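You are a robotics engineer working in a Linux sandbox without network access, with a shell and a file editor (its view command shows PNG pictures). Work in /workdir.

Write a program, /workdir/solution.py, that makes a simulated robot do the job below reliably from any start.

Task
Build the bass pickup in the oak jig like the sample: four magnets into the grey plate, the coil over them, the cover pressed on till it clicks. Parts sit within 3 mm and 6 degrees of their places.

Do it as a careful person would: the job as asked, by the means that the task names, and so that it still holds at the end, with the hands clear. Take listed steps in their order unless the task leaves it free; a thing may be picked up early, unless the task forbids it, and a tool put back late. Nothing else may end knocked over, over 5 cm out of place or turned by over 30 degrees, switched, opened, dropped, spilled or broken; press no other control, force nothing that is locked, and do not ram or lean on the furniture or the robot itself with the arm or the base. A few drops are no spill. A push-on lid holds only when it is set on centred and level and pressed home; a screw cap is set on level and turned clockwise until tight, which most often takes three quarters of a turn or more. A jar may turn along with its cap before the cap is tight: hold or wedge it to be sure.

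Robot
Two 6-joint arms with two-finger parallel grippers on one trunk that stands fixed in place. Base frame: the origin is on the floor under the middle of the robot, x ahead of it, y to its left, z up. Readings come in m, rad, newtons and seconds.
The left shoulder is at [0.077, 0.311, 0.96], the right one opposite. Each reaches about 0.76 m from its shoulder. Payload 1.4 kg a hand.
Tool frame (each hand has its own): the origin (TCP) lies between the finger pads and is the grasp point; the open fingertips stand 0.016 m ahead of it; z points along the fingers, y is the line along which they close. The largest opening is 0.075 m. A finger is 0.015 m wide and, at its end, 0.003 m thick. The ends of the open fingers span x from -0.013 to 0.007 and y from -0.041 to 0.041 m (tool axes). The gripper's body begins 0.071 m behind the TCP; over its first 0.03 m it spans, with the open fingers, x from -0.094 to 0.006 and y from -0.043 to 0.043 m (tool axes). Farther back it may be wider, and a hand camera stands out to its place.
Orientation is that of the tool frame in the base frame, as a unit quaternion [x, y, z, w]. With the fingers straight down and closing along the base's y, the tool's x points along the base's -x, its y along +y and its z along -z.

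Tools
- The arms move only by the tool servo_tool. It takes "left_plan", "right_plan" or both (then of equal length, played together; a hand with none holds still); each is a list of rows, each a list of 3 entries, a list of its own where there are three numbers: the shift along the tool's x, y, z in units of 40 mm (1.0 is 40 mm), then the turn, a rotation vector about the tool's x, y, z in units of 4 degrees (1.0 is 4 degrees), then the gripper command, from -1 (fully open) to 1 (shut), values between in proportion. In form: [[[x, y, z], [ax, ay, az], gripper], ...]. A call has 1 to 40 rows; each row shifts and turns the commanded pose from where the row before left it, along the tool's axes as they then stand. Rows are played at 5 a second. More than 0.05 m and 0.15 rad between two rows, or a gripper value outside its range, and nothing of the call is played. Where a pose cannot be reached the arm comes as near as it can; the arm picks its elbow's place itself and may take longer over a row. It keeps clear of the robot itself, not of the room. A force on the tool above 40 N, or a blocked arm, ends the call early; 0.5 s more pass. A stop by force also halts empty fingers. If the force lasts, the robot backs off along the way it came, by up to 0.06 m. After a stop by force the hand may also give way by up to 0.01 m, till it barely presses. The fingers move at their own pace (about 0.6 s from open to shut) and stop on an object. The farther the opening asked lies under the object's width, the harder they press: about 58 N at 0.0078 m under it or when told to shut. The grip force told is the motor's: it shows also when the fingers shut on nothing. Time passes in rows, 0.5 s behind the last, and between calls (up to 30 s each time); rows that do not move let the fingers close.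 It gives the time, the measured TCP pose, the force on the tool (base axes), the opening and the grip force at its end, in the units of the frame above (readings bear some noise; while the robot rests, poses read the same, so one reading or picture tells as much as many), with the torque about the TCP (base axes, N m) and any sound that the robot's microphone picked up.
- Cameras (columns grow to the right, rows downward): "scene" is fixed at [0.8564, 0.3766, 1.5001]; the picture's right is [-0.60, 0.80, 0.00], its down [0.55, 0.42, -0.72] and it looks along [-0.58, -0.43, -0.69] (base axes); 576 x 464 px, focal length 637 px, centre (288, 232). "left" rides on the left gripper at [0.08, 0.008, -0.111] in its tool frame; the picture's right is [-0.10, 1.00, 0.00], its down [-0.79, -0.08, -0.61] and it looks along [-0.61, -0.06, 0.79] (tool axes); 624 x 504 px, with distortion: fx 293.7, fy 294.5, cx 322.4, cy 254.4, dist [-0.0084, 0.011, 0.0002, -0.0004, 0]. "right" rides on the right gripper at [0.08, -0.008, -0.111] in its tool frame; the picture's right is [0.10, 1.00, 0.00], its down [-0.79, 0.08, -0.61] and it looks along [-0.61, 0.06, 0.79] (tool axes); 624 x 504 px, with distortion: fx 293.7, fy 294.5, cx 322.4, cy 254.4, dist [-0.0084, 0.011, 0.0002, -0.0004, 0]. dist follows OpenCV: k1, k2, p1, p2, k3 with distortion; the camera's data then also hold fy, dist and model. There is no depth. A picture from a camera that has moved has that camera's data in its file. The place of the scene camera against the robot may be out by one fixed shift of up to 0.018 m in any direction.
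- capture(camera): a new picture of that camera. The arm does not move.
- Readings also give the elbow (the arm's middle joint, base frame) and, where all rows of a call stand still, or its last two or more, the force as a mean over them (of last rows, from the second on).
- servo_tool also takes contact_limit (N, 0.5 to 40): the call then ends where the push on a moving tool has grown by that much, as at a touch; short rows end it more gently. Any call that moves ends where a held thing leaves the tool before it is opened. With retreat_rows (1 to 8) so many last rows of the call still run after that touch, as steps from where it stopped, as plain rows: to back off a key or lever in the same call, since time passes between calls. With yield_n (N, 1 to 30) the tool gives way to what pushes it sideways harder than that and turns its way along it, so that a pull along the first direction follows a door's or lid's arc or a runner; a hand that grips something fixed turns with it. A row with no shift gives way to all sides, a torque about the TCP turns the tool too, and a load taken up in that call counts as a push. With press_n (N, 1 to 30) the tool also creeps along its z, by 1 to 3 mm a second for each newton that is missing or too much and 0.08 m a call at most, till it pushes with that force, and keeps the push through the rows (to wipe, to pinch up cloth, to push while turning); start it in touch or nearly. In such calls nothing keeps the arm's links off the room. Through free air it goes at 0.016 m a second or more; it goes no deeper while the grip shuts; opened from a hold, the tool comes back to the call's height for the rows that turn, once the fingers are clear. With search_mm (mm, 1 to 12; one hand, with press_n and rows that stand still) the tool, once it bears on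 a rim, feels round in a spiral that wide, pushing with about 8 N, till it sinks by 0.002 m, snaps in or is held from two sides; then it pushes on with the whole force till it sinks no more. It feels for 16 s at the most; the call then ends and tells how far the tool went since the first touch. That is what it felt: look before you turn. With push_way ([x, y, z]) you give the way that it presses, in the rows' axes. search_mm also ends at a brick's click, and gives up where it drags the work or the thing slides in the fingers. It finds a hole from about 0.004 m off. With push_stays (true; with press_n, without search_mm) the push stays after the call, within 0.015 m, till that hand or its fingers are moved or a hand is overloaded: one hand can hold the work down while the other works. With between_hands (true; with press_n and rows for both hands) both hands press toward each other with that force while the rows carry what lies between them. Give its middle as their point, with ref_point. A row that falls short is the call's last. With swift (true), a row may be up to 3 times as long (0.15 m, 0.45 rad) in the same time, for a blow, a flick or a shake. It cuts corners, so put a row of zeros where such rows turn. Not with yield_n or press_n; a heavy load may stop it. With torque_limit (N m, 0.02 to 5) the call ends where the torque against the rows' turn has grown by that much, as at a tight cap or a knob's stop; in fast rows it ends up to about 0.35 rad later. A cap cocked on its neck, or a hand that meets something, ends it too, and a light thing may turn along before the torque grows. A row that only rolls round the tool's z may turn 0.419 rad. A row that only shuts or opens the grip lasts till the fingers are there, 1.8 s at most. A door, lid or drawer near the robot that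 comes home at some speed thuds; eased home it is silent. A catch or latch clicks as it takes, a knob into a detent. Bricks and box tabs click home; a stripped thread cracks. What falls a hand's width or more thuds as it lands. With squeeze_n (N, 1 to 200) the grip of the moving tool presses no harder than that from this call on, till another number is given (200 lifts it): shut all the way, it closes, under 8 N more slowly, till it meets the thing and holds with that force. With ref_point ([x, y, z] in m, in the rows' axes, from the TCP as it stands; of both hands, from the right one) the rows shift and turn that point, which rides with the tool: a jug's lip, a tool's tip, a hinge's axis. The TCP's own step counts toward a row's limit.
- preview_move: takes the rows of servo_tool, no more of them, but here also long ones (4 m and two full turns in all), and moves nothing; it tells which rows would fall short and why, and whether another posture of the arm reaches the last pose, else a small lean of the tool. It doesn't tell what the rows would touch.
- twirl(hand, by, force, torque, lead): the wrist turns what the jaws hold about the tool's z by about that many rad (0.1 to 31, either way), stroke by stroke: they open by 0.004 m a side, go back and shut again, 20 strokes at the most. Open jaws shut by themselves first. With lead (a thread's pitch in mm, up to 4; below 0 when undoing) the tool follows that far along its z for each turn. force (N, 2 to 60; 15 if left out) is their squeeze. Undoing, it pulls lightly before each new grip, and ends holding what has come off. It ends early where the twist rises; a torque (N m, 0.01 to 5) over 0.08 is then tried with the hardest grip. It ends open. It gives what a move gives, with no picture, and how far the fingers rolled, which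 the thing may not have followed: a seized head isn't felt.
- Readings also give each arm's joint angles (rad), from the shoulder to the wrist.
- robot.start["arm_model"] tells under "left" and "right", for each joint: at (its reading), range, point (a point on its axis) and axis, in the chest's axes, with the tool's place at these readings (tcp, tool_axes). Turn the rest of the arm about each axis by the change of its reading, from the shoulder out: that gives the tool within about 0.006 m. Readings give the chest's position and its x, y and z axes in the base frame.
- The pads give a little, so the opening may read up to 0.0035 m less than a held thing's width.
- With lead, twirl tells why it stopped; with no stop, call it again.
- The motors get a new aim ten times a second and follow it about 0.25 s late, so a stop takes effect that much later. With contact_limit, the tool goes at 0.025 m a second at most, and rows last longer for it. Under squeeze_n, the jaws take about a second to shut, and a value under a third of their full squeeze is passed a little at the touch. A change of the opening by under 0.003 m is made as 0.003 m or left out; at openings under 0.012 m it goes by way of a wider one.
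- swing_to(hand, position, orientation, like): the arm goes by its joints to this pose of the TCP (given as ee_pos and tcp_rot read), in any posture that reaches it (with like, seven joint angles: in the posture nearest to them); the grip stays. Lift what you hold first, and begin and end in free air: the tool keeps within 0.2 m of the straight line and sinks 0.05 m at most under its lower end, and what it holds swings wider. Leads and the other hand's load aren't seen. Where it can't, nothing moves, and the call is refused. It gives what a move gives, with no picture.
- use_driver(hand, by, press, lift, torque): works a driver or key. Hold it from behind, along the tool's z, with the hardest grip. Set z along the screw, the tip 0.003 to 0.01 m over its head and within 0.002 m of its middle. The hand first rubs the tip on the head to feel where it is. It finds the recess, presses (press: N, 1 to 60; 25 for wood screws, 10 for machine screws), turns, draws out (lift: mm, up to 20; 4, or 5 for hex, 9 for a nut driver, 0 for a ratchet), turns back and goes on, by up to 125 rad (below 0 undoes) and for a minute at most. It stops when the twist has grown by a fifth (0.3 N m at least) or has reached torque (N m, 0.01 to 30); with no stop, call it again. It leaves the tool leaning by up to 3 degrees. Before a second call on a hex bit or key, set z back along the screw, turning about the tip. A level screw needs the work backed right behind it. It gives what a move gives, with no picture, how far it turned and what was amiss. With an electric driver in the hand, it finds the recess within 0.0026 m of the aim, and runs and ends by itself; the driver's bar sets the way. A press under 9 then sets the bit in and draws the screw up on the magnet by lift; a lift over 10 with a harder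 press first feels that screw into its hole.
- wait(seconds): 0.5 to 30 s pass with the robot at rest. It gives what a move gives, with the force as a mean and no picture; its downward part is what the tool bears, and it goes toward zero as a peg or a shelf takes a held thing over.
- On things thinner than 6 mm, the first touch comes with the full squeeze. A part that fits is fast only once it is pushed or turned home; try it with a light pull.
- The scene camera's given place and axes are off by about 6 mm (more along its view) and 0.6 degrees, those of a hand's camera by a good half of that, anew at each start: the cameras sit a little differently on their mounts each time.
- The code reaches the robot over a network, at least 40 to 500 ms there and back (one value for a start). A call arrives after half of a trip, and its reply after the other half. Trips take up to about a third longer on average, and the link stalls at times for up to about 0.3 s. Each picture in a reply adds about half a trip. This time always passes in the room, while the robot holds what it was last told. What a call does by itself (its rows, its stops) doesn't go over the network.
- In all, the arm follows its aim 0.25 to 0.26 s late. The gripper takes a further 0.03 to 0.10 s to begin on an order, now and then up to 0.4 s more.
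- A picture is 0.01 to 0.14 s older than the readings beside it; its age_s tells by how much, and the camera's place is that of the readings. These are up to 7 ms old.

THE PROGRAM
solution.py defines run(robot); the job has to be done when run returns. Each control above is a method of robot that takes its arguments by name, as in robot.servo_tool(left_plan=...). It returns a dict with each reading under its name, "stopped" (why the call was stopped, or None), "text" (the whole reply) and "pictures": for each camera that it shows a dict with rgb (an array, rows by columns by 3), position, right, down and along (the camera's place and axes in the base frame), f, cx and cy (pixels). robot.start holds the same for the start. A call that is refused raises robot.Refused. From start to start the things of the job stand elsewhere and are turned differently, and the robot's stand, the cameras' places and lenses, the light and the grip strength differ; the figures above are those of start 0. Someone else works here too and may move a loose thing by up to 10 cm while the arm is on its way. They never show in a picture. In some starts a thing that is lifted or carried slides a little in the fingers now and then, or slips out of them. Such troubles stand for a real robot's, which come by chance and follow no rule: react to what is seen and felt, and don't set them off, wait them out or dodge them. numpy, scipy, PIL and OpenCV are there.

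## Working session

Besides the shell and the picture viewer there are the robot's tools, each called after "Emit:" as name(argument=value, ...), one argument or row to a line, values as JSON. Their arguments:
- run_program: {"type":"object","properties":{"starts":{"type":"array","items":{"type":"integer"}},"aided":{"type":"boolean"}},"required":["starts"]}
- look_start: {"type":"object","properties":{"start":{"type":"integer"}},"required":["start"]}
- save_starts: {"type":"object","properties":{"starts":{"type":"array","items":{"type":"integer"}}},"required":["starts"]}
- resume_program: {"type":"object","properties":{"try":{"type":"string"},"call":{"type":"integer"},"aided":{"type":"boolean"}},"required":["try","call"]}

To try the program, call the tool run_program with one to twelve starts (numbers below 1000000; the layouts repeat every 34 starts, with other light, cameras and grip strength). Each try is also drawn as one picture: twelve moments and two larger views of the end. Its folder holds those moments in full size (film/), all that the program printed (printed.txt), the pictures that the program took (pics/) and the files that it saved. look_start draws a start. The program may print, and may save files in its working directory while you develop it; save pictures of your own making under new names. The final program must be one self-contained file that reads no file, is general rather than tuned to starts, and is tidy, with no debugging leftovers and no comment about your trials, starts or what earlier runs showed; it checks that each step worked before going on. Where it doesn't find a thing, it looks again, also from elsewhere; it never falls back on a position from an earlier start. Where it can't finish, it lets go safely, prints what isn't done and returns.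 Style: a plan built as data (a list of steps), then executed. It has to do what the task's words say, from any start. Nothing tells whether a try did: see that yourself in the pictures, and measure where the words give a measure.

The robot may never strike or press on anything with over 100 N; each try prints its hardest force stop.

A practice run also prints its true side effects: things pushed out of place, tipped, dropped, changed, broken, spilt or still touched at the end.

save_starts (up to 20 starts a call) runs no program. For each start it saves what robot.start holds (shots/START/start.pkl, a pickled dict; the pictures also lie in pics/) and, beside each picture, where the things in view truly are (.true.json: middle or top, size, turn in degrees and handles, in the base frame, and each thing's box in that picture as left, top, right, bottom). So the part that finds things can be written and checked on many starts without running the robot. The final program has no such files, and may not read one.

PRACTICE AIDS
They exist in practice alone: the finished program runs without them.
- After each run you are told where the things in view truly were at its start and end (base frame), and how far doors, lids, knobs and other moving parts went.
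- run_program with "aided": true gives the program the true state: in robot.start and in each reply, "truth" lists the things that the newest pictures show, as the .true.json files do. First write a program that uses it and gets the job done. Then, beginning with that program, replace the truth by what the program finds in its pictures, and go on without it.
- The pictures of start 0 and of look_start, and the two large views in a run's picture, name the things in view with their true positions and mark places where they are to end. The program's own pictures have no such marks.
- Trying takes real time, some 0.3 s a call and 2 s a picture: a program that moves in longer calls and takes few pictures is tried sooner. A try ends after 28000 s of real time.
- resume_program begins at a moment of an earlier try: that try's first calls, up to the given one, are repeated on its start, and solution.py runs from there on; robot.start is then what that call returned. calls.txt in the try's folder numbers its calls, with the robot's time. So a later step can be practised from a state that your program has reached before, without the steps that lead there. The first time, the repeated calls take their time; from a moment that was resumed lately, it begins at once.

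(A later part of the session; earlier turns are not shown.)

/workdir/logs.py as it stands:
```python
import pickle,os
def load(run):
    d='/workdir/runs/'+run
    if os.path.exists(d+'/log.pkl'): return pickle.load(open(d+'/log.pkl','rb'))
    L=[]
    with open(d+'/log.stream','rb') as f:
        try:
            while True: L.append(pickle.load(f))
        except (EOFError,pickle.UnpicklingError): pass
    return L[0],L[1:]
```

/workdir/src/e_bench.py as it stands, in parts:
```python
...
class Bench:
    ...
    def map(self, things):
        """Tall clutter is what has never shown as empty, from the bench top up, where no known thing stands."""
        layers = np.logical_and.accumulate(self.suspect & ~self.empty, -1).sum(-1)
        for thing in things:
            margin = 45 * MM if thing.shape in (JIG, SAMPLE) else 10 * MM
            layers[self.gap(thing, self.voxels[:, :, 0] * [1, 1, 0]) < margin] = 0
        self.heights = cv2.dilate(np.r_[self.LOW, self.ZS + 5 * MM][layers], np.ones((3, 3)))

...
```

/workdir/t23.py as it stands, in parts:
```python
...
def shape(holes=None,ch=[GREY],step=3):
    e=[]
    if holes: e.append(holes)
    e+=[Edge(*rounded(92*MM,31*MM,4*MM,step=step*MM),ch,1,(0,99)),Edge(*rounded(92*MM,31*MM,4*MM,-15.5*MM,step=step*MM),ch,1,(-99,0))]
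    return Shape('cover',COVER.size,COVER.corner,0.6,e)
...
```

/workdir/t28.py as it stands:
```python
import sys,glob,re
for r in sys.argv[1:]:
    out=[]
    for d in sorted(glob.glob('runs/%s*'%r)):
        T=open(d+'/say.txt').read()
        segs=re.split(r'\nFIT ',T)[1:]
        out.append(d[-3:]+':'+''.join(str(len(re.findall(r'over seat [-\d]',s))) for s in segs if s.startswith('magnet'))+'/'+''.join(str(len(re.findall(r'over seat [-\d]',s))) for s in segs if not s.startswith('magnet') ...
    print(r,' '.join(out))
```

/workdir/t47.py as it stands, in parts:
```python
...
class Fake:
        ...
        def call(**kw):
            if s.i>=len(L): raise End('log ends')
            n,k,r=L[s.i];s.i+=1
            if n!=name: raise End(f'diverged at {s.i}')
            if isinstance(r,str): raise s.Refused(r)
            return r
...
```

View /workdir/runs/054_start367/film.png

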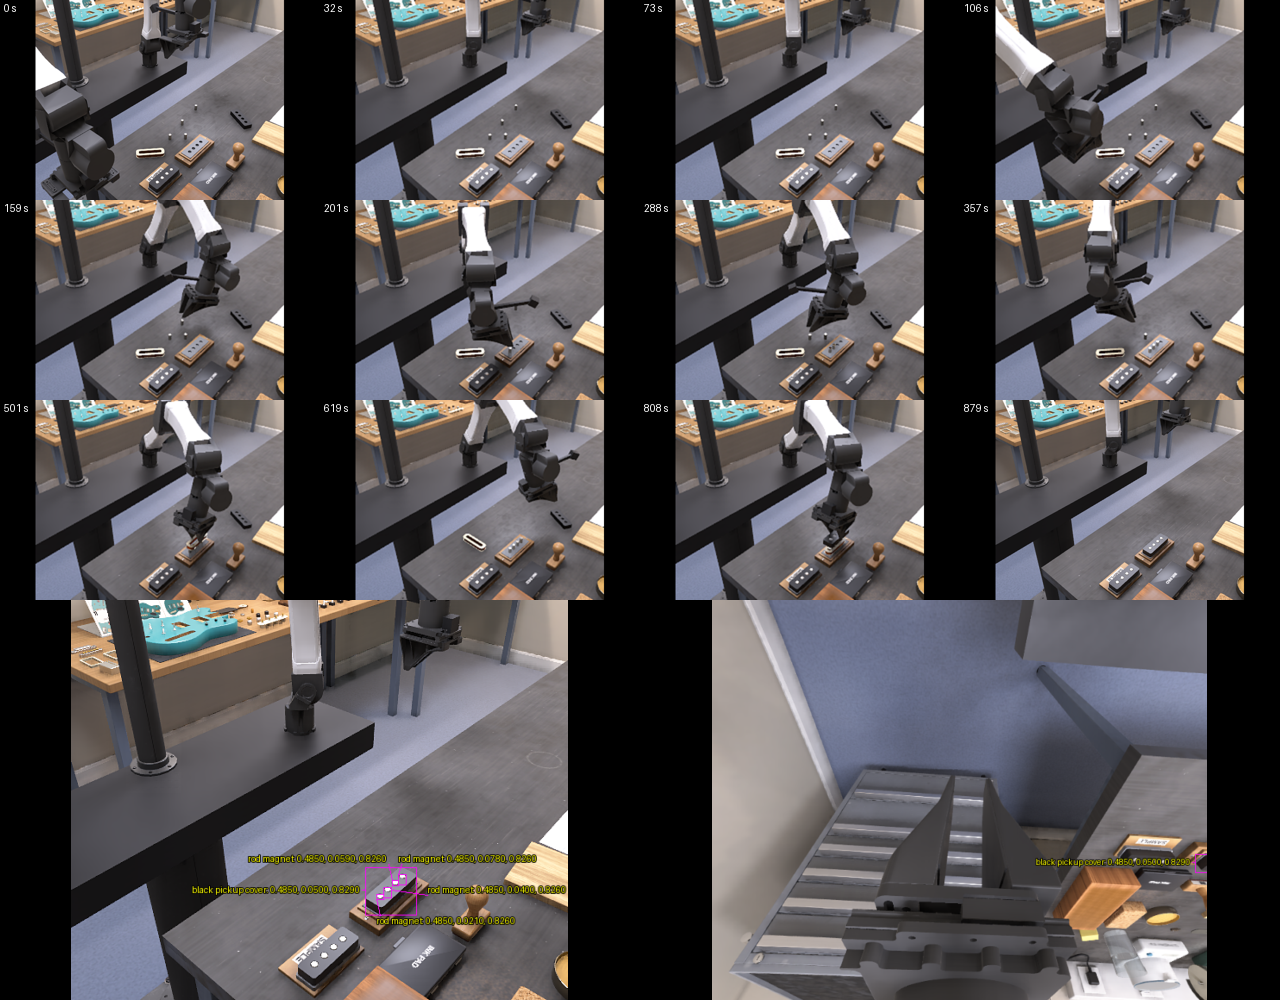

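```bash
cd /workdir; ls runs/054_start367 runs/054_start367/film; ls runs/054_start367/pics | wc -l; head -5 runs/054_start367/calls.txt | cut -c1-250; for s in 363 364 365 366 367 368; do echo $s $(grep -c -i -E "snap|click" runs/054_start$s/calls.txt) $(grep -c -i thud runs/054_start$s/calls.txt); done
```

```text
runs/054_start367:
calls.txt
film
film.png
pics
printed.txt
solution.py

runs/054_start367/film:
00_0s.png
01_32s.png
02_73s.png
03_106s.png
04_159s.png
05_201s.png
06_288s.png
07_357s.png
08_501s.png
09_619s.png
10_808s.png
11_879s.png
284
1 3.6 s servo_tool
2 4.4 s swing_to
3 8.1 s servo_tool
4 8.9 s swing_to
5 13.2 s servo_tool
363 0 0
364 0 0
365 0 0
366 0 0
367 0 0
368 0 0
```

Emit:
run_program(
  starts=[369,370,371,372,373,374],
  aided=false,
)

```text
start 369: the program ran to its end; ended at 843 s after 507 calls; force stops 0; side effects: none; picture: runs/055_start369/film.png
truly, at the start (base frame, m): copper coil middle [0.425, 0.198, 0.806], turned 144.0 degrees; rod magnet middle [0.428, 0.134, 0.81], turned -70.0 degrees; rod magnet middle [0.31, -0.085, 0.81], turned 15.0 degrees; rod magnet middle [0.427, 0.277, 0.81], turned 38.0 degrees; rod magnet middle [0.425, -0.029, 0.81], turned 20.0 degrees; black pickup cover middle [0.363, -0.04, 0.808], turned 101.0 degrees; grey bobbin plate middle [0.485, 0.05, 0.817], turned -90.0 degrees; mounted sample pickup middle [0.48, -0.1, 0.814], turned -90.0 degrees; rubber stamp middle [0.6, 0.09, 0.839], turned -90.0 degrees; ink pad lid middle [0.585, -0.015, 0.814], turned to -0.0 degrees (shut 0.0, open 115.0); black ink pad middle [0.587, -0.015, 0.806], turned -90.0 degrees
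truly, at the end (base frame, m): copper coil middle [0.486, 0.048, 0.827], turned 90.0 degrees; rod magnet middle [0.486, 0.04, 0.826], turned 127.0 degrees; rod magnet middle [0.486, 0.059, 0.826], turned -111.0 degrees; rod magnet middle [0.486, 0.021, 0.826], turned -145.0 degrees; rod magnet middle [0.486, 0.077, 0.826], turned -110.0 degrees; black pickup cover middle [0.485, 0.05, 0.829], turned 90.0 degrees
truly, parts that move: ink pad lid turns from 0 (shut) to 115 (open) degrees: -0 at the start, -0 to -0 on the way, -0 at the end
Trouble: the cover does not go in
Trouble: the cover is no longer where it was

start 370: the program ran to its end; ended at 770 s after 445 calls; force stops 0; side effects: none; picture: runs/055_start370/film.png
truly, at the start (base frame, m): copper coil middle [0.445, 0.044, 0.806], turned -94.0 degrees; rod magnet middle [0.631, 0.124, 0.81], turned -1.0 degrees; rod magnet middle [0.426, -0.031, 0.81], turned -107.0 degrees; rod magnet middle [0.523, 0.008, 0.81], turned 58.0 degrees; rod magnet middle [0.514, -0.139, 0.81], turned -37.0 degrees; black pickup cover middle [0.425, -0.12, 0.808], turned -76.0 degrees; grey bobbin plate middle [0.585, -0.05, 0.817], turned -90.0 degrees; mounted sample pickup middle [0.58, -0.2, 0.814], turned -90.0 degrees
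truly, at the end (base frame, m): copper coil middle [0.585, -0.049, 0.827], turned -89.0 degrees; rod magnet middle [0.586, -0.078, 0.826], turned 88.0 degrees; rod magnet middle [0.585, -0.059, 0.826], turned -45.0 degrees; rod magnet middle [0.585, -0.021, 0.826], turned 26.0 degrees; rod magnet middle [0.585, -0.04, 0.826], turned 30.0 degrees; black pickup cover middle [0.585, -0.05, 0.829], turned -89.0 degrees
truly, parts that move: ink pad lid turns from 0 (shut) to 115 (open) degrees: -0 at the start, -0 to -0 on the way, -0 at the end; control plate volume knob turns from 0 (shut) to 300 (open) degrees: 0 at the start, 0 to 0 on the way, 0 at the end; control plate tone knob turns from 0 (shut) to 300 (open) degrees: 0 at the start, 0 to 0 on the way, 0 at the end

start 371: the program ran to its end; ended at 2855 s after 1500 calls; force stops 0; side effects: none; picture: runs/055_start371/film.png
truly, at the start (base frame, m): copper coil middle [0.325, -0.166, 0.806], turned -150.0 degrees; rod magnet middle [0.449, 0.124, 0.81], turned -170.0 degrees; rod magnet middle [0.335, -0.009, 0.81], turned 10.0 degrees; rod magnet middle [0.303, -0.01, 0.81], turned 100.0 degrees; rod magnet middle [0.303, -0.063, 0.81], turned 73.0 degrees; black pickup cover middle [0.326, 0.033, 0.808], turned 2.0 degrees; mounted sample pickup middle [0.43, -0.2, 0.814], turned -90.0 degrees; grey bobbin plate middle [0.435, -0.05, 0.817], turned -90.0 degrees; ink pad lid middle [0.535, -0.115, 0.814], turned to -0.0 degrees (shut 0.0, open 115.0); black ink pad middle [0.537, -0.115, 0.806], turned -90.0 degrees; white index card middle [0.58, 0.31, 0.8], turned -90.0 degrees; rubber stamp middle [0.55, -0.01, 0.839], turned -90.0 degrees; maple finish sample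 middle [0.62, 0.17, 0.806], turned -86.0 degrees; mahogany offcut middle [0.63, -0.24, 0.822], turned -90.0 degrees
truly, at the end (base frame, m): copper coil middle [0.436, -0.046, 0.832], turned -89.0 degrees; rod magnet middle [0.438, -0.084, 0.826], turned -175.0 degrees; rod magnet middle [0.435, -0.04, 0.826], turned -15.0 degrees; rod magnet middle [0.435, -0.021, 0.826], turned 105.0 degrees; rod magnet middle [0.435, -0.059, 0.826], turned -135.0 degrees; black pickup cover middle [0.314, 0.008, 0.808], turned 2.0 degrees; mounted sample pickup middle [0.43, -0.2, 0.814], turned -90.0 degrees
truly, parts that move: ink pad lid turns from 0 (shut) to 115 (open) degrees: -0 at the start, -0 to -0 on the way, -0 at the end; control plate volume knob turns from 0 (shut) to 300 (open) degrees: 0 at the start, 0 to 0 on the way, 0 at the end; control plate tone knob turns from 0 (shut) to 300 (open) degrees: 0 at the start, 0 to 0 on the way, 0 at the end
Trouble: the coil does not go in
Trouble: the cover does not click
Trouble: the cover does not click
Trouble: the cover is not centred on the magnets
Trouble: the cover does not go in
Trouble: not to be seen: magnet
Trouble: no magnet is at hand
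Trouble: not to be seen: magnet
Trouble: no magnet is at hand
Trouble: not to be seen: magnet
Trouble: no magnet is at hand
Trouble: not to be seen: magnet
Trouble: no magnet is at hand
Trouble: not to be seen: magnet
Trouble: no magnet is at hand
Trouble: not to be seen: magnet
Trouble: no magnet is at hand
Trouble: not to be seen: magnet
Trouble: no magnet is at hand
Not done: set magnet 4 into the plate; set the cover on; centre the cover; press the cover till it clicks

start 372: the program ran to its end; ended at 654 s after 390 calls; force stops 0; side effects: none; picture: runs/055_start372/film.png
truly, at the start (base frame, m): copper coil middle [0.359, -0.191, 0.806], turned 49.0 degrees; rod magnet middle [0.404, -0.083, 0.81], turned -107.0 degrees; rod magnet middle [0.374, -0.074, 0.81], turned -12.0 degrees; rod magnet middle [0.383, -0.274, 0.81], turned -109.0 degrees; rod magnet middle [0.524, -0.048, 0.81], turned -8.0 degrees; black pickup cover middle [0.433, 0.028, 0.808], turned -8.0 degrees; grey bobbin plate middle [0.485, -0.15, 0.817], turned -90.0 degrees; mounted sample pickup middle [0.48, -0.3, 0.814], turned -90.0 degrees; ink pad lid middle [0.585, -0.215, 0.814], turned to -0.0 degrees (shut 0.0, open 115.0); black ink pad middle [0.587, -0.215, 0.806], turned -90.0 degrees; rubber stamp middle [0.6, -0.11, 0.839], turned -90.0 degrees; white index card middle [0.63, 0.21, 0.8], turned -90.0 degrees
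truly, at the end (base frame, m): copper coil middle [0.485, -0.149, 0.827], turned -90.0 degrees; rod magnet middle [0.485, -0.159, 0.826], turned 48.0 degrees; rod magnet middle [0.485, -0.121, 0.826], turned 142.0 degrees; rod magnet middle [0.485, -0.14, 0.826], turned 100.0 degrees; rod magnet middle [0.485, -0.178, 0.826], turned -5.0 degrees; black pickup cover middle [0.485, -0.15, 0.829], turned 90.0 degrees; mounted sample pickup middle [0.48, -0.3, 0.814], turned -90.0 degrees; grey bobbin plate middle [0.485, -0.15, 0.817], turned -90.0 degrees
truly, parts that move: ink pad lid turns from 0 (shut) to 115 (open) degrees: -0 at the start, -0 to -0 on the way, -0 at the end
Trouble: a coil is no longer where it was
Trouble: the coil is not in the fingers

start 373: the program ran to its end; ended at 591 s after 303 calls; force stops 0; side effects: none; picture: runs/055_start373/film.png
truly, at the start (base frame, m): copper coil middle [0.383, -0.063, 0.806], turned 89.0 degrees; rod magnet middle [0.348, -0.021, 0.81], turned 121.0 degrees; rod magnet middle [0.313, 0.021, 0.81], turned 15.0 degrees; rod magnet middle [0.39, 0.127, 0.81], turned 45.0 degrees; rod magnet middle [0.361, 0.028, 0.81], turned 86.0 degrees; black pickup cover middle [0.458, 0.058, 0.808], turned 47.0 degrees; grey bobbin plate middle [0.485, -0.1, 0.817], turned -90.0 degrees; mounted sample pickup middle [0.48, -0.25, 0.814], turned -90.0 degrees; ink pad lid middle [0.585, -0.165, 0.814], turned to -0.0 degrees (shut 0.0, open 115.0); black ink pad middle [0.587, -0.165, 0.806], turned -90.0 degrees; rubber stamp middle [0.6, -0.06, 0.839], turned -90.0 degrees
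truly, at the end (base frame, m): black pickup cover middle [0.485, -0.1, 0.829], turned 90.0 degrees; mounted sample pickup middle [0.48, -0.25, 0.814], turned -90.0 degrees
truly, parts that move: ink pad lid turns from 0 (shut) to 115 (open) degrees: -0 at the start, -0 to -0 on the way, -0 at the end; control plate volume knob turns from 0 (shut) to 300 (open) degrees: 0 at the start, 0 to 0 on the way, 0 at the end

start 374: the program ran to its end; ended at 648 s after 338 calls; force stops 0; side effects: none; picture: runs/055_start374/film.png
truly, at the start (base frame, m): copper coil middle [0.442, -0.042, 0.806], turned 60.0 degrees; rod magnet middle [0.544, 0.148, 0.81], turned -148.0 degrees; rod magnet middle [0.378, -0.026, 0.81], turned 38.0 degrees; rod magnet middle [0.403, 0.044, 0.81], turned -91.0 degrees; rod magnet middle [0.557, 0.099, 0.81], turned -76.0 degrees; black pickup cover middle [0.447, 0.182, 0.808], turned -73.0 degrees; mounted sample pickup middle [0.53, -0.15, 0.814], turned -90.0 degrees; grey bobbin plate middle [0.535, 0.0, 0.817], turned -90.0 degrees; ink pad lid middle [0.635, -0.065, 0.814], turned to -0.0 degrees (shut 0.0, open 115.0)
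truly, at the end (base frame, m): copper coil middle [0.535, 0.001, 0.827], turned 90.0 degrees; rod magnet middle [0.536, -0.028, 0.826], turned 130.0 degrees; rod magnet middle [0.536, 0.01, 0.826], turned 119.0 degrees; rod magnet middle [0.536, 0.029, 0.826], turned -124.0 degrees; rod magnet middle [0.536, -0.009, 0.826], turned -38.0 degrees; black pickup cover middle [0.535, 0.0, 0.829], turned -90.0 degrees
truly, parts that move: ink pad lid turns from 0 (shut) to 115 (open) degrees: -0 at the start, -0 to -0 on the way, -0 at the end
```

View /workdir/runs/055_start371/film.png

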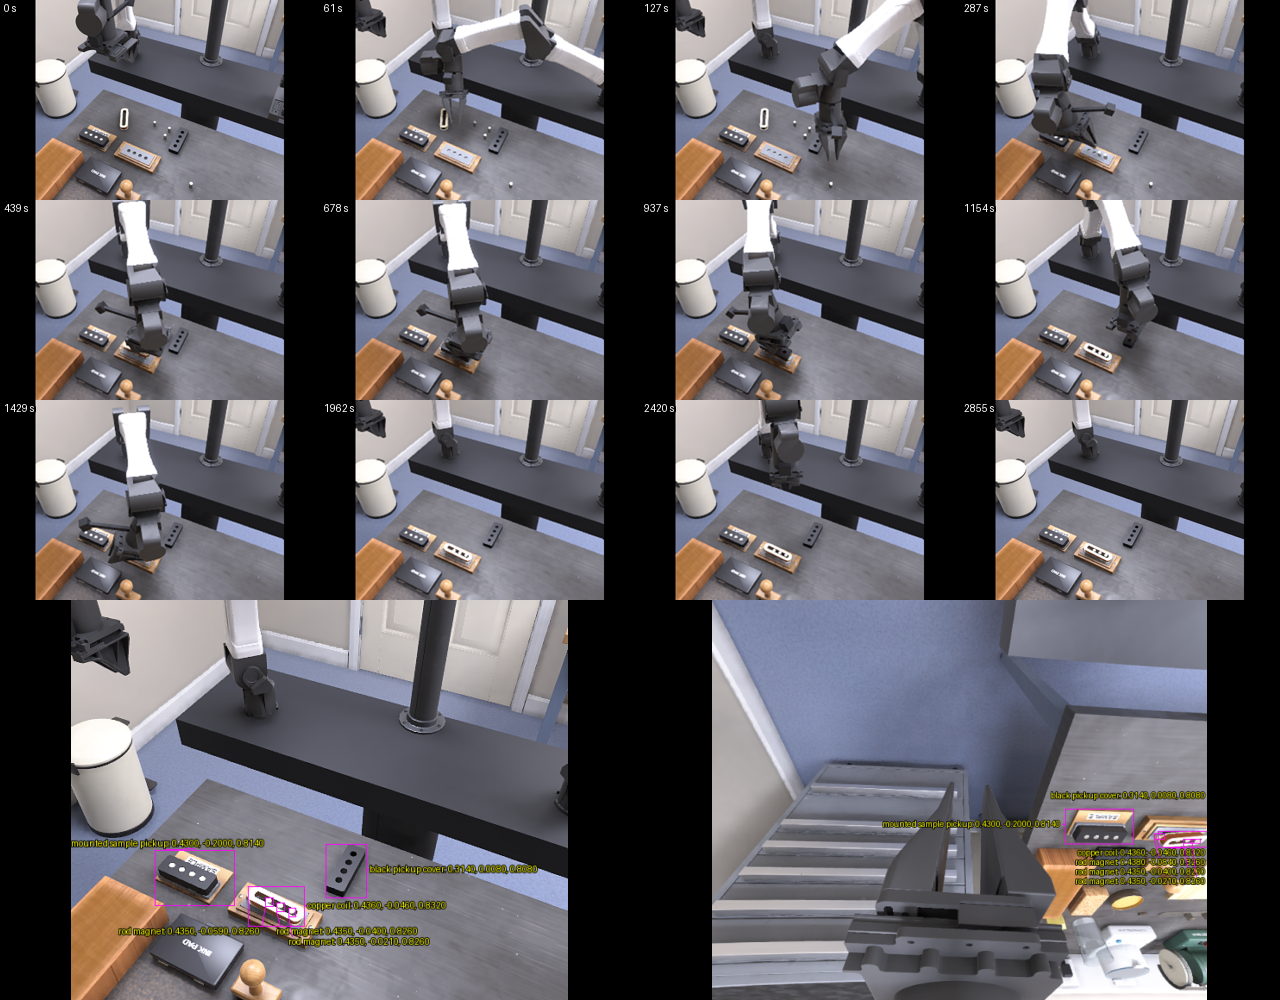

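View /workdir/runs/055_start373/film.png

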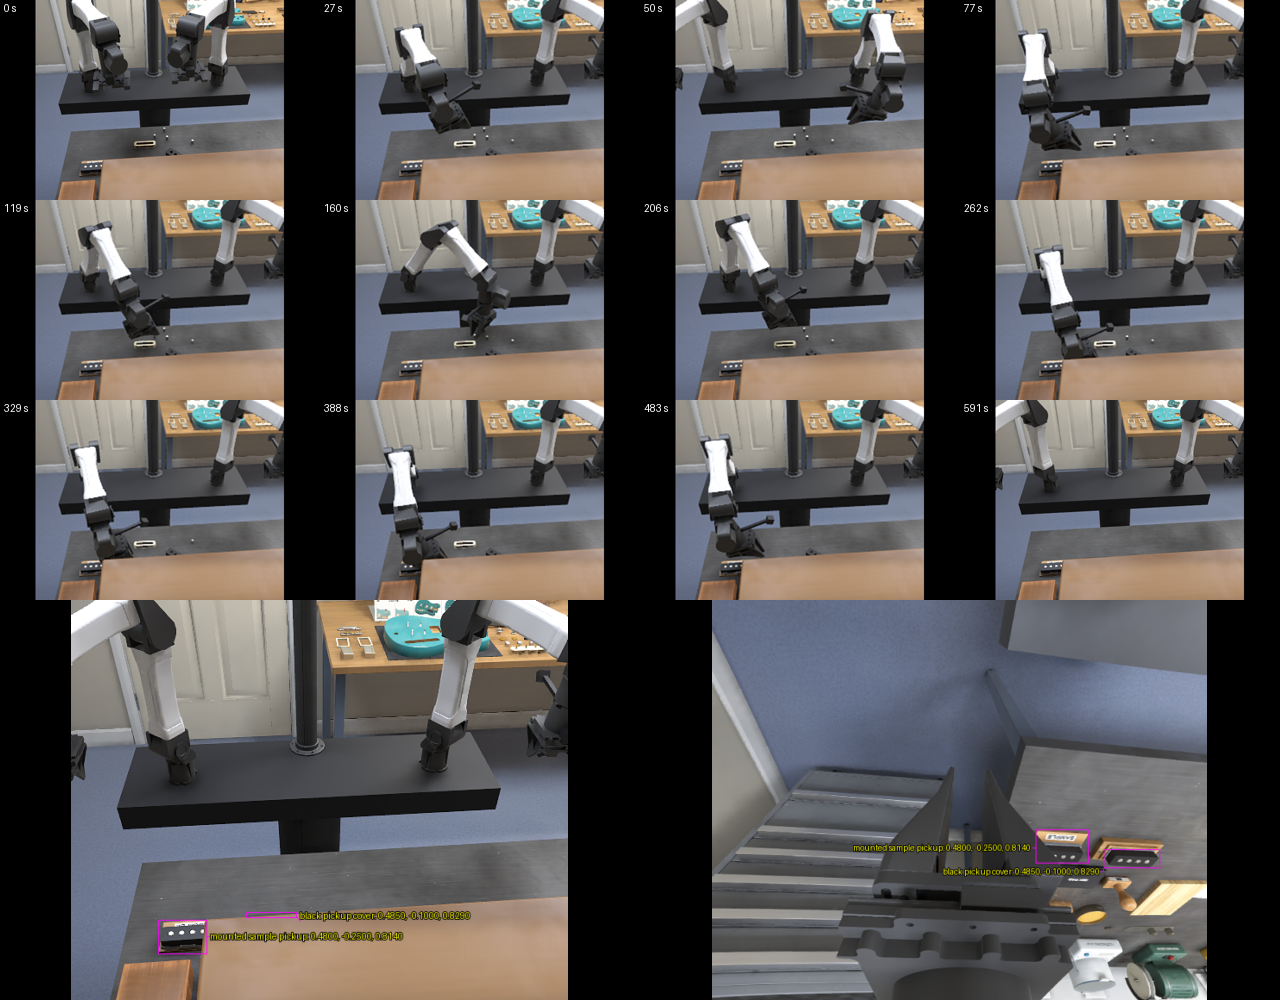

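```bash
cd /workdir; cat replay.py | head -80; cat mk.sh; ls; ls runs/055_start371/pics | wc -l; ls runs/055_start371/pics | tail -4
```

```text
import sys,pickle,os,time,runpy
run=sys.argv[1];sys.path.insert(0,'/workdir');from logs import load;st,L=load(run)
class End(BaseException): pass
class Fake:
    class Refused(Exception): pass
    start=st;i=0
    def __getattr__(s,name):
        def call(**kw):
            if s.i>=len(L) or (len(sys.argv)>2 and s.i>=int(sys.argv[2])): raise End('log ends')
            n,k,r=L[s.i];s.i+=1
            if n!=name: raise End(f'diverged at {s.i}: {n} vs {name}')
            if isinstance(r,str): raise s.Refused(r)
            return r
        return call
RP='/workdir/rp'+os.environ.get('RP','');os.makedirs(RP,exist_ok=True);os.chdir(RP)
if os.path.exists('say.txt'): os.remove('say.txt')
G={'__name__':'sol'};exec(compile(open('/workdir/solution.py').read(),'/workdir/solution.py','exec'),G)
JOBS=[]
_i=G['Job'].__init__
def init(s,r): _i(s,r);JOBS.append(s)
G['Job'].__init__=init
ALLV=[];LAST=[];_ob=G["Lookout"].observe
def ob(s,*a,**k):
    v=_ob(s,*a,**k);LAST.append(v);del LAST[:-6]
    if os.environ.get("FROM"): ALLV.append((s.robot._r.i,v))
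    return v
G["Lookout"].observe=ob
t=time.time()
try: G['_run'](G['Tap'](Fake()))
except End as e: print(e)
except G['Trouble'] as e: print('Trouble',e)
print('cpu',round(time.time()-t,1));job=JOBS[0]
if len(sys.argv)>3: globals().update({k:v for k,v in G.items() if not k.startswith('__')});exec(open('/workdir/'+sys.argv[3]).read())
cd /workdir; cat src/[a-g]_*.py "$@" devtail.py > solution.py; python3 -m py_compile solution.py
__pycache__
a.txt
b.txt
cal1.pkl
cal1.py
cal2.pkl
cal2.py
cal3.py
cal4.py
cov.pkl
crop.py
devlib.py
devtail.py
drp.sh
dump.py
e1.py
e2.py
e3.py
e34.py
e35.py
e36.py
e37.py
e38.py
e39.py
e40.py
e41.py
e42.py
e43.py
e44.py
e45.py
e46.py
e47.py
ed.py
edge_301.pkl
edge_302.pkl
edgeshape.py
ev.py
exp2.py
exp3.py
exp4.py
exp5.py
fing.pkl
fing1.py
grab.py
inh.pkl
inhand.py
kin.py
logs.py
mk.sh
mkfinal.sh
old
pics
q1.py
rep.py
replay.py
rp
rp2.sh
rpA
rpB
rpt.sh
runs
scan.py
scan2.py
sheet.py
shots
shots.py
side.py
solution.py
src
start0
t1.py
t10.py
t11.py
t12.py
t13.py
t14.py
t15.py
t16.py
t17.py
t18.py
t19.py
t2.py
t20.py
t21.py
t22.py
t23.py
t24.py
t25.py
t26.py
t27.py
t28.py
t3.py
t30.py
t31.py
t32.py
t33.py
t34.py
t36.py
t37.py
t38.py
t39.py
t4.py
t40.py
t41.py
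t42.py
t43.py
t44.py
t45.py
t46.pkl
t46.py
t47.py
t48.py
t49.pkl
t49.py
t5.py
t50.py
t51.py
t52.py
t6.py
t7.py
t8.py
t9.py
tries.sh
truth.py
view
vis0.py
x1.py
x2.py
x3.py
x4.py
x5.py
x6.py
x7.py
x8.py
980
995_right.json
995_right.png
997_right.json
997_right.png
```

```bash
cd /workdir && cat sheet.py | head -40; cat crop.py | head -30; cat rp2.sh; cat tries.sh; awk '{print $1,$2,$4}' runs/055_start371/calls.txt | awk '$2>330 && $2<760 && $3=="swing_to"' | tr '\n' ';'
```

```text
import pickle,sys,cv2,numpy as np
def sheet(ims,names,out,cols=3,k=1.0):
    T=[]
    for im,n in zip(ims,names):
        im=cv2.resize(np.ascontiguousarray(im[:,:,::-1]),None,fx=k,fy=k,interpolation=cv2.INTER_CUBIC if k>1 else cv2.INTER_AREA);cv2.putText(im,str(n),(5,20),0,0.6,(0,0,255),2);T.append(im)
    H=max(t.shape[0] for t in T);W=max(t.shape[1] for t in T);rows=-(-len(T)//cols)
    S=np.zeros((rows*H,cols*W,3),np.uint8)
    for i,t in enumerate(T): S[i//cols*H:i//cols*H+t.shape[0],i%cols*W:i%cols*W+t.shape[1]]=t
    cv2.imwrite(out,S)
import sys,numpy as np,cv2
from logs import load
G={};exec(open('src/a_geom.py').read()+open('src/b_vision.py').read(),G)
# crop.py out cols half scale run:call ...  (centred on the true cover/plate)
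tiles=[];cache={}
half,scale=int(sys.argv[3]),float(sys.argv[4])
for a in sys.argv[5:]:
    run,i=a.split(':');i=int(i)
    if run not in cache: cache={run:load(run)}
    st,L=cache[run]
    while L[i-1][0]!='capture': i-=1
    r=L[i-1][2];p=list(r['pictures'].values())[0]
    t=[t for t in r['truth'] if t['name']=='black pickup cover']
    if t:
        d=np.array(t[0]['centre'])-p['position'];z=d@p['along'];c=np.array([p['cx']+p['f']*(d@p['right'])/z,p['cy']+p['f']*(d@p['down'])/z])
        rgb=p['rgb'].astype(float);w=(rgb[...,0]-rgb[...,2]>55);yy,xx=np.mgrid[:w.shape[0],:w.shape[1]]
        for _ in range(3):
            m=w&(np.hypot(xx-c[0],yy-c[1])<95);c=np.array([xx[m].mean(),yy[m].mean()]) if m.any() else c
        c=c.astype(int);lab='%s %d %s'%(run[-3:],i,np.round(np.array(t[0]['centre'])*1000).astype(int).tolist())
    else: c=(312,170);lab='%s %d'%(run[-3:],i)
    im=cv2.copyMakeBorder(np.ascontiguousarray(p['rgb']),half,half,half,half,0)[c[1]:c[1]+2*half,c[0]:c[0]+2*half]
    im=cv2.resize(im,None,fx=scale,fy=scale,interpolation=cv2.INTER_CUBIC);cv2.putText(im,lab,(4,16),0,0.5,(255,0,0),1);tiles.append(im)
n=int(sys.argv[2]);tiles+=[tiles[0]*0]*(-len(tiles)%n)
cv2.imwrite('view/%s.png'%sys.argv[1],np.vstack([np.hstack(tiles[k:k+n]) for k in range(0,len(tiles),n)])[...,::-1])
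#!/bin/sh
cd /workdir
for d in runs/$1_start*; do
  echo "${d##*start}: snap $(grep -c 'heard: snap' $d/say.txt) maxcost $(grep '^FIT' $d/say.txt | sed 's/.*cost //' | cut -d' ' -f1 | sort -g | tail -1) relay $(grep -c '^relay' $d/say.txt) off $(grep 'cover off' $d/say.txt | awk '{printf "%.1f ",$3}') press $(grep '  press ' $d/say.txt | tail -1 | cut -d' ' -f4) $(grep '^TROUBLE\|Error' $d/say.txt | cut -c9- | tr '\n' ';')"
done
python3 t28.py $1
for d in runs/$1_start*; do echo "${d##*start}: $(grep -E '^(STRAIGHTEN|TROUBLE|FIT|  over seat)' $d/say.txt | awk '/^FIT/{printf " |%s %s%s:",substr($2,1,3),substr($4,1,1),$10;next}/over seat/{printf " %.0f",$3;next}{printf " !%s",$1}')"; done
183 345.9 swing_to;203 370.2 swing_to;220 401.4 swing_to;241 426.9 swing_to;269 458.5 swing_to;286 476.8 swing_to;308 500.8 swing_to;324 518.0 swing_to;341 536.2 swing_to;343 539.1 swing_to;354 555.1 swing_to;378 602.8 swing_to;403 632.6 swing_to;418 658.6 swing_to;438 683.4 swing_to;455 701.5 swing_to;472 719.7 swing_to;491 740.3 swing_to;
```

```bash
cd /workdir && cat > fsheet.py <<'P'
import sys,glob,json,re,numpy as np,cv2
# fsheet.py run x,y out cols half scale call...   crops of the program's own pictures round the jig
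run=sys.argv[1];xy=[float(v) for v in sys.argv[2].split(',')];out=sys.argv[3];n=int(sys.argv[4]);half=int(sys.argv[5]);k=float(sys.argv[6])
files={int(re.match(r'\d+',f.split('/')[-1]).group()):f for f in glob.glob(f'runs/{run}/pics/*.png') if 'scene' not in f}
calls=[]
for a in sys.argv[7:]:
    if '-' in a:
        lo,hi=map(int,a.split('-'));calls+=[c for c in sorted(files) if lo<=c<=hi]
    else: calls.append(max(c for c in files if c<=int(a)))
T=[]
for c in calls:
    f=files[c];p=json.load(open(f[:-3]+'json'));im=cv2.imread(f)
    d=np.array([*xy,0.825])-p['position'];z=d@p['along'];m=np.array([p['cx']+p['f']*(d@p['right'])/z,p['cy']+p['f']*(d@p['down'])/z])
    w=(im[...,2].astype(int)-im[...,0]>55);yy,xx=np.mgrid[:w.shape[0],:w.shape[1]]
    for _ in range(2):
        s=w&(np.hypot(xx-m[0],yy-m[1])<90);m=np.array([xx[s].mean(),yy[s].mean()]) if s.any() else m
    m=np.clip(m,0,[623,503]).astype(int)
    t=cv2.resize(cv2.copyMakeBorder(im,half,half,half,half,0)[m[1]:m[1]+2*half,m[0]:m[0]+2*half],None,fx=k,fy=k,interpolation=cv2.INTER_CUBIC)
    cv2.putText(t,str(c),(4,16),0,0.55,(0,0,255),2);T.append(t)
T+=[T[0]*0]*(-len(T)%n)
cv2.imwrite(f'view/{out}.png',np.vstack([np.hstack(T[i:i+n]) for i in range(0,len(T),n)]))
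print(calls)
P
awk '{printf "%s:%s ",$1,substr($4,1,2)}' runs/055_start371/calls.txt | cut -d' ' -f200-470; python3 fsheet.py 055_start371 0.435,-0.05 f371 5 110 1.4 226 232 240 268 285 307 323 340 360 366 380 386 392 402 410 417 425 430 437 445
```

```text
200:se 201:se 202:ca 203:sw 204:se 205:se 206:se 207:ca 208:se 209:ca 210:se 211:ca 212:se 213:ca 214:se 215:se 216:ca 217:se 218:se 219:ca 220:sw 221:se 222:se 223:se 224:ca 225:se 226:se 227:ca 228:se 229:se 230:ca 231:se 232:se 233:se 234:se 235:se 236:se 237:se 238:se 239:se 240:ca 241:sw 242:se 243:se 244:se 245:ca 246:se 247:se 248:ca 249:se 250:se 251:ca 252:se 253:se 254:ca 255:se 256:se 257:ca 258:se 259:se 260:se 261:se 262:se 263:se 264:se 265:se 266:se 267:se 268:ca 269:sw 270:se 271:se 272:se 273:ca 274:se 275:se 276:se 277:se 278:se 279:se 280:se 281:se 282:se 283:se 284:se 285:ca 286:sw 287:se 288:se 289:se 290:ca 291:se 292:se 293:ca 294:se 295:se 296:se 297:se 298:se 299:se 300:se 301:se 302:se 303:se 304:se 305:se 306:se 307:ca 308:sw 309:se 310:se 311:se 312:ca 313:se 314:se 315:se 316:se 317:se 318:se 319:se 320:se 321:se 322:se 323:ca 324:sw 325:se 326:se 327:se 328:ca 329:se 330:se 331:se 332:se 333:se 334:se 335:se 336:se 337:se 338:se 339:se 340:ca 341:sw 342:se 343:sw 344:se 345:se 346:se 347:se 348:ca 349:se 350:se 351:se 352:se 353:se 354:sw 355:se 356:se 357:ca 358:se 359:ca 360:se 361:ca 362:se 363:ca 364:se 365:ca 366:se 367:ca 368:se 369:ca 370:se 371:ca 372:se 373:se 374:ca 375:se 376:se 377:ca 378:sw 379:se 380:se 381:se 382:ca 383:se 384:se 385:ca 386:se 387:se 388:se 389:se 390:se 391:se 392:se 393:se 394:se 395:se 396:se 397:se 398:se 399:se 400:se 401:se 402:ca 403:sw 404:se 405:se 406:se 407:ca 408:se 409:ca 410:se 411:ca 412:se 413:se 414:ca 415:se 416:se 417:ca 418:sw 419:se 420:se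 421:se 422:ca 423:se 424:se 425:ca 426:se 427:se 428:se 429:se 430:se 431:se 432:se 433:se 434:se 435:se 436:se 437:ca 438:sw 439:se 440:se 441:se 442:ca 443:se 444:se 445:se 446:se 447:se 448:se 449:se 450:se 451:se 452:se 453:se 454:ca 455:sw 456:se 457:se 458:se 459:ca 460:se 461:se 462:se 463:se 464:se 465:se 466:se 467:se 468:se 469:se 470:se
[225, 228, 240, 265, 283, 304, 322, 330, 350, 362, 379, 379, 388, 401, 410, 415, 424, 427, 427, 444]
```

View /workdir/view/f371.png

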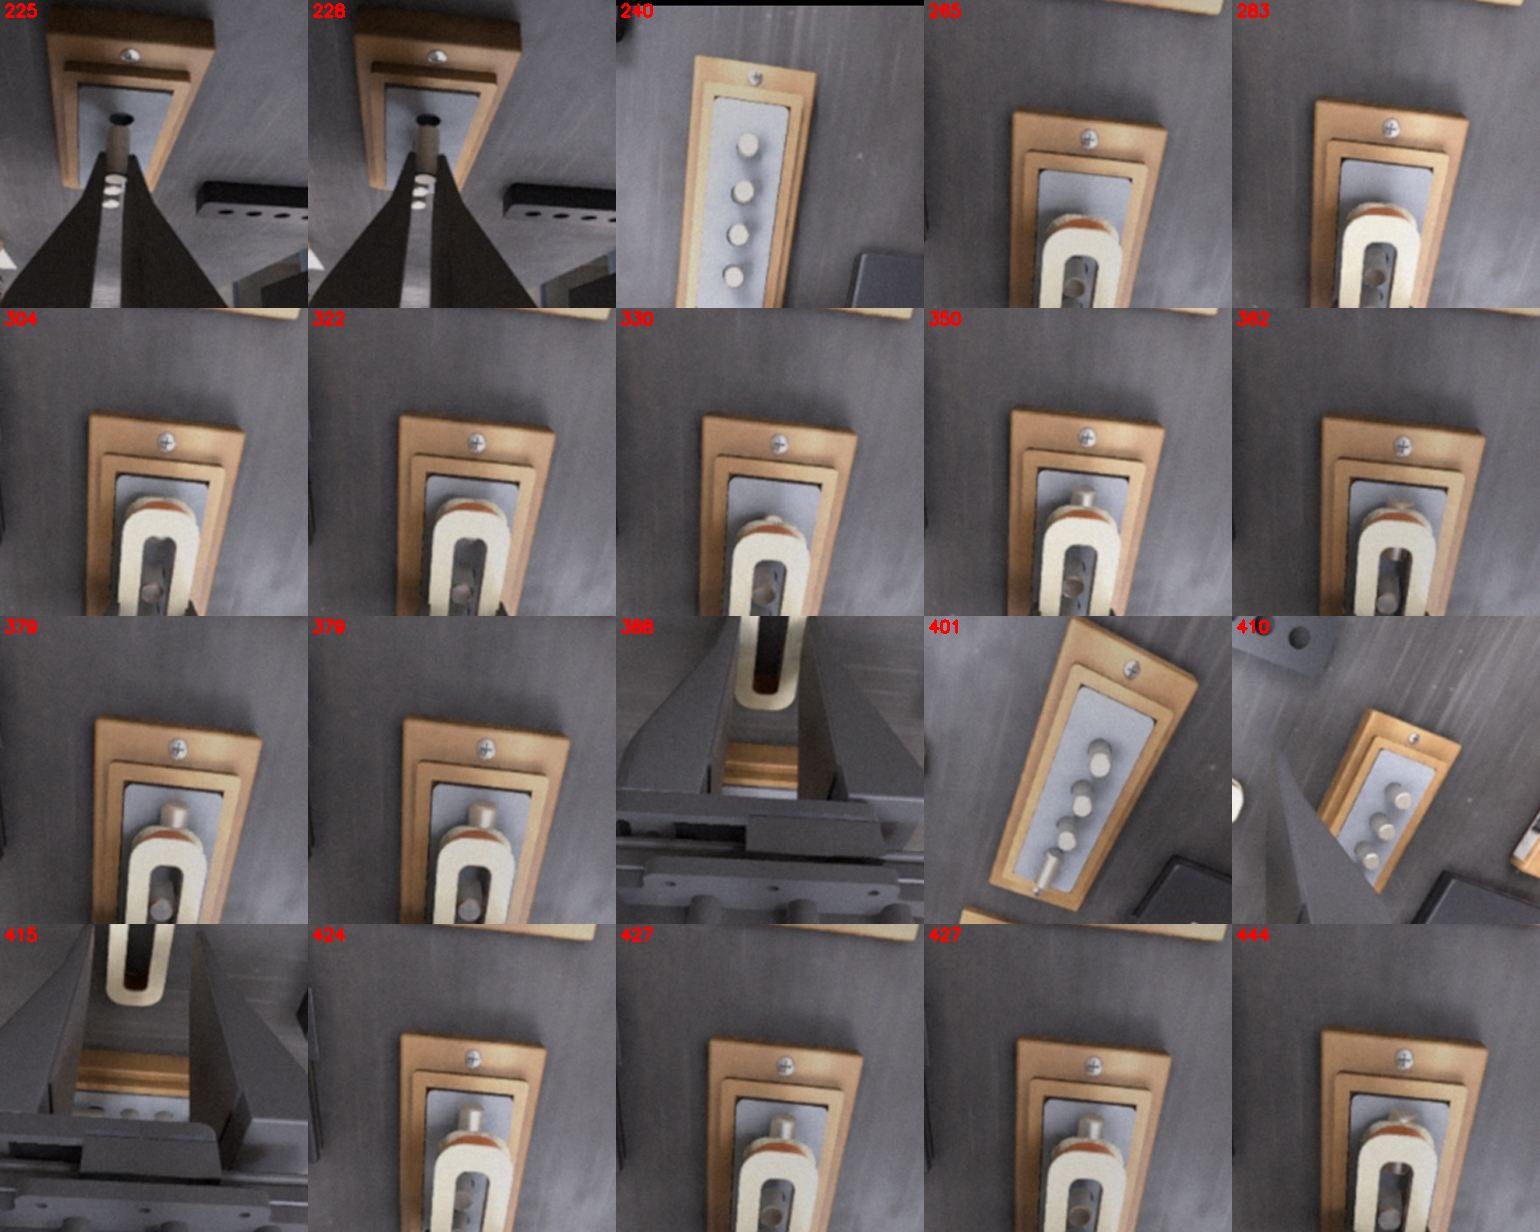

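```bash
cd /workdir && cat devtail.py | head -70; cat x7.py; grep -n "# DEV" src/f_job.py | cut -c1-260
```

```text
# ======== DEV ONLY
import pickle, traceback
np.set_printoptions(precision=2, suppress=True, linewidth=220)
def say(*a):
    with open('say.txt', 'a') as f: print(*a, file=f)
class Tap:
    def __init__(s, robot): s._r = robot; s.start = robot.start; s.Refused = robot.Refused; s.log = []; s.f = open("log.stream", "wb"); pickle.dump(robot.start, s.f); s.known = set(); s.first = set()
    def __getattr__(s, name):
        def call(**kw):
            try: r = getattr(s._r, name)(**kw)
            except s.Refused as e:
                s.log.append(pickle.dump((name, kw, "Refused: %s" % e), s.f)); say('   REFUSED', name, e); raise
            s.log.append(pickle.dump((name, kw, r), s.f)); s.f.flush()
            if name != 'capture':
                h = kw.get('hand') or ('left' if 'left_plan' in kw else 'right')
                extra = [k + ': ' + str(v) for k, v in r.items() if k not in ('text', 'truth', 'pictures', 'stopped', 'time') and not k.startswith(('left_', 'right_', 'chest')) and 'allow a turn' not in k]
                say('   #%d t=%.1f %s %s' % (len(s.log), r.get('time', -1), name[:5], h[0]), len(kw.get(h + '_plan', [])), {k: (np.round(np.array(v, float), 2).tolist()) for k, v in kw.items() if k not in ('left_plan', 'right_plan', 'hand', 'position', 'orientation', 'like')} or '',
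                    r.get(h + '_ee_pos'), 'F', r.get(h + '_force'), 'op', r.get(h + '_opening'), r.get(h + '_gripper_force'), (r.get('stopped') or '')[:70], *[e[:80] for e in extra])
            else: say('   #%d capture %s' % (len(s.log), kw['camera']))
            now = {'%s %s y%d t%d' % (t['name'].split()[-1], [round(c * 1000) for c in t['centre']], t['yaw'], t['tilt']) for t in r.get('truth', []) if t['name'] in ('rod magnet', 'copper coil', 'black pickup cover', 'grey bobbin plate')}
            if name == 'capture' and now - s.known: say('     TRUE', *sorted(now - s.known)); s.known = {k for k in s.known if k in now or len(s.log) < 25} | now | s.first; s.first |= now if len(s.log) < 25 else set()
            return r
        return call
_accept = World.accept
def accept(self, view, thing, sighting, *a):
    c = self.cost; pre = as_six(inverse(sighting.pose) @ inverse(view.camera) @ thing.pose) * 1000
    ok = _accept(self, view, thing, sighting, *a)
    say('      ', thing.shape.name, 'seen %.2f found %.2f' % (sighting.seen, sighting.found), 'ok' if ok else 'REJECTED', 'dc %.1f' % (self.cost - c), pre.round(1), (thing.state * [57.3, 57.3, 57.3, 1000, 1000, 1000])[thing.free].round(1))
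    return ok
World.accept = accept
_run = run
def run(robot):
    tap = Tap(robot)
    try: _run(tap)
    except Exception: say(traceback.format_exc()); print(traceback.format_exc()[-90:])
# ======== DEV cock test
RETRIES = 8
_release = Job.release
COCKS = [0]
def release(self, arm, opening):
    load = arm.load
    if load.shape is MAGNET and (arm.tool @ load.seat)[2, 3] > PLATE + 10 * MM:
        COCKS[0] += 1
        if COCKS[0] in (2, 4, 6):
            rng = np.random.default_rng(int(abs(self.robot.start['left_ee_pos'][0]) * 1e4) * 7 + COCKS[0])
            foot = (arm.tool @ load.seat @ [0, 0, -19 * MM, 1])[:3]
            for _ in range(30):
                a = rng.uniform(0, 2 * np.pi)
                axis = np.array([np.cos(a), np.sin(a), 0])
                tools = np.array([pose(foot - [0, 0, 1.5 * MM * s], axis * s * 19 * DEG) @ pose(-foot) @ arm.tool for s in np.linspace(0, 1, 6)])
                path = arm.calibration.joints(tools, arm.joints)
                if arm.chain.room(path).min() > 0.03: break
            way = np.clip((path[-1] - path[0]) / 0.015, -1, 1)
            say('COCK', axis)
            arm.play(path + np.abs(way) * arm.leads(way), rest=2)
            arm.load = None
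            arm.play(grip=opening, rest=4)
            arm.rise(30 * MM)
            return
    return _release(self, arm, opening)
Job.release = release
273:            say('hints', shape.name, [(round(float(r), 2), (h[1].state[2:5] * [57.3, 1000, 1000]).round().tolist()) for r, h in sorted(zip(ratings, hints), key=lambda e: -e[0])[:1]])  # DEV
306:        say('askew', shape.name, np.round(sorted(support)[-5:], 2), [(t.state * [57.3, 57.3, 57.3, 1000, 1000, 1000]).round(1) for t, s in zip(things, support) if s == max(support)][:1])  # DEV
311:                say('askew found', (thing.state * [57.3, 57.3, 57.3, 1000, 1000, 1000]).round(1))  # DEV
430:            say('  aim', (miss.mean(0) * 1000).round(2), np.abs(miss[:, :2]).max().round(5) * 1000, arm.leads(arm.way) * 1000)  # DEV
457:            say('  second look')  # DEV
466:        say('  seat', slip * 1000)  # DEV
525:            say('  over seat', over_seat() * 1000, miss().mean(0) * 1000 + [0, 0, 0], hunt.offset * 1000, np.linalg.norm(miss()[:, :2], axis=1).max().round(4) * 1000)  # DEV
545:        say('direct', [round(float(c[0].cost), 2) for c in choices])  # DEV
558:        say('relay', _, way.cost, way.arm.hand, way.hold.width, 'lean %.0f' % (np.arcsin(way.grasp[2, 0]) / DEG), (way.grasp @ [0, 0, 0.011, 1])[:3] * 1000, way.take.turn[2, 1] / DEG, spot[:3, 3])  # DEV
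576:        say('STRAIGHTEN', hole, rim * 1000, as_six(lean)[:3] / DEG)  # DEV
584:        shape, seat = thing.shape, self.seat(name)  # DEV
587:        say('FIT', shape.name, name, way.arm.hand, 'cost %.2f %.2f %.2f' % (way.cost, way.take.cost, way.put.cost), 'lean %.0f yaws %.0f %.0f tilt %.0f %.0f' % (np.arcsin(way.grasp[2, 0]) / DEG, yaw_of(thing.pose @ way.take.turn) / DEG, yaw_of(seat @ way.p
593:        seen = wanted <= set(self.fitted)  # DEV
594:        for k, t in self.fitted.items(): say('  fitted', k, seen, (inverse(self.jig.pose) @ t.pose)[:3, 3] * 1000, round((t.state[2] - self.jig.state[2]) / DEG, 1))  # DEV
604:        say('  cover off', np.linalg.norm(off[:, :2], axis=1).max() * 1000)  # DEV
641:                say('press option', arm.hand, round(cost[best], 2), yaws[best] / DEG, leans[best] / DEG, slants[best], openings[best], strain[best], room[best])  # DEV
658:                say('  press', force, arm.reply.get(arm.hand + '_mean force'), (inverse(cover.pose) @ arm.tool @ np.r_[tip, 1])[:3] * 1000)  # DEV
731:        say('TROUBLE', trouble)  # DEV
742:        say('STEP', step.name)  # DEV
```

```bash
cd /workdir && python3 - <<'P'
import cv2,numpy as np,glob,re
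fs={int(re.match(r'\d+',f.split('/')[-1]).group()):f for f in glob.glob('runs/055_start371/pics/*.png')}
print([c for c in sorted(fs) if 236<c<450])
T=[]
for c in [c for c in sorted(fs) if 389<c<412][:6]:
    im=cv2.imread(fs[c])[:380];cv2.putText(im,str(c),(4,16),0,0.55,(0,0,255),2);T.append(im)
T+=[T[0]*0]*(6-len(T))
cv2.imwrite('view/g371.png',np.vstack([np.hstack(T[:3]),np.hstack(T[3:])]))
P
```

```text
[240, 242, 244, 246, 250, 253, 258, 261, 265, 275, 280, 283, 287, 290, 293, 304, 310, 322, 327, 330, 345, 350, 362, 367, 379, 388, 397, 399, 401, 404, 406, 408, 410, 412, 415, 418, 424, 427, 444]
```

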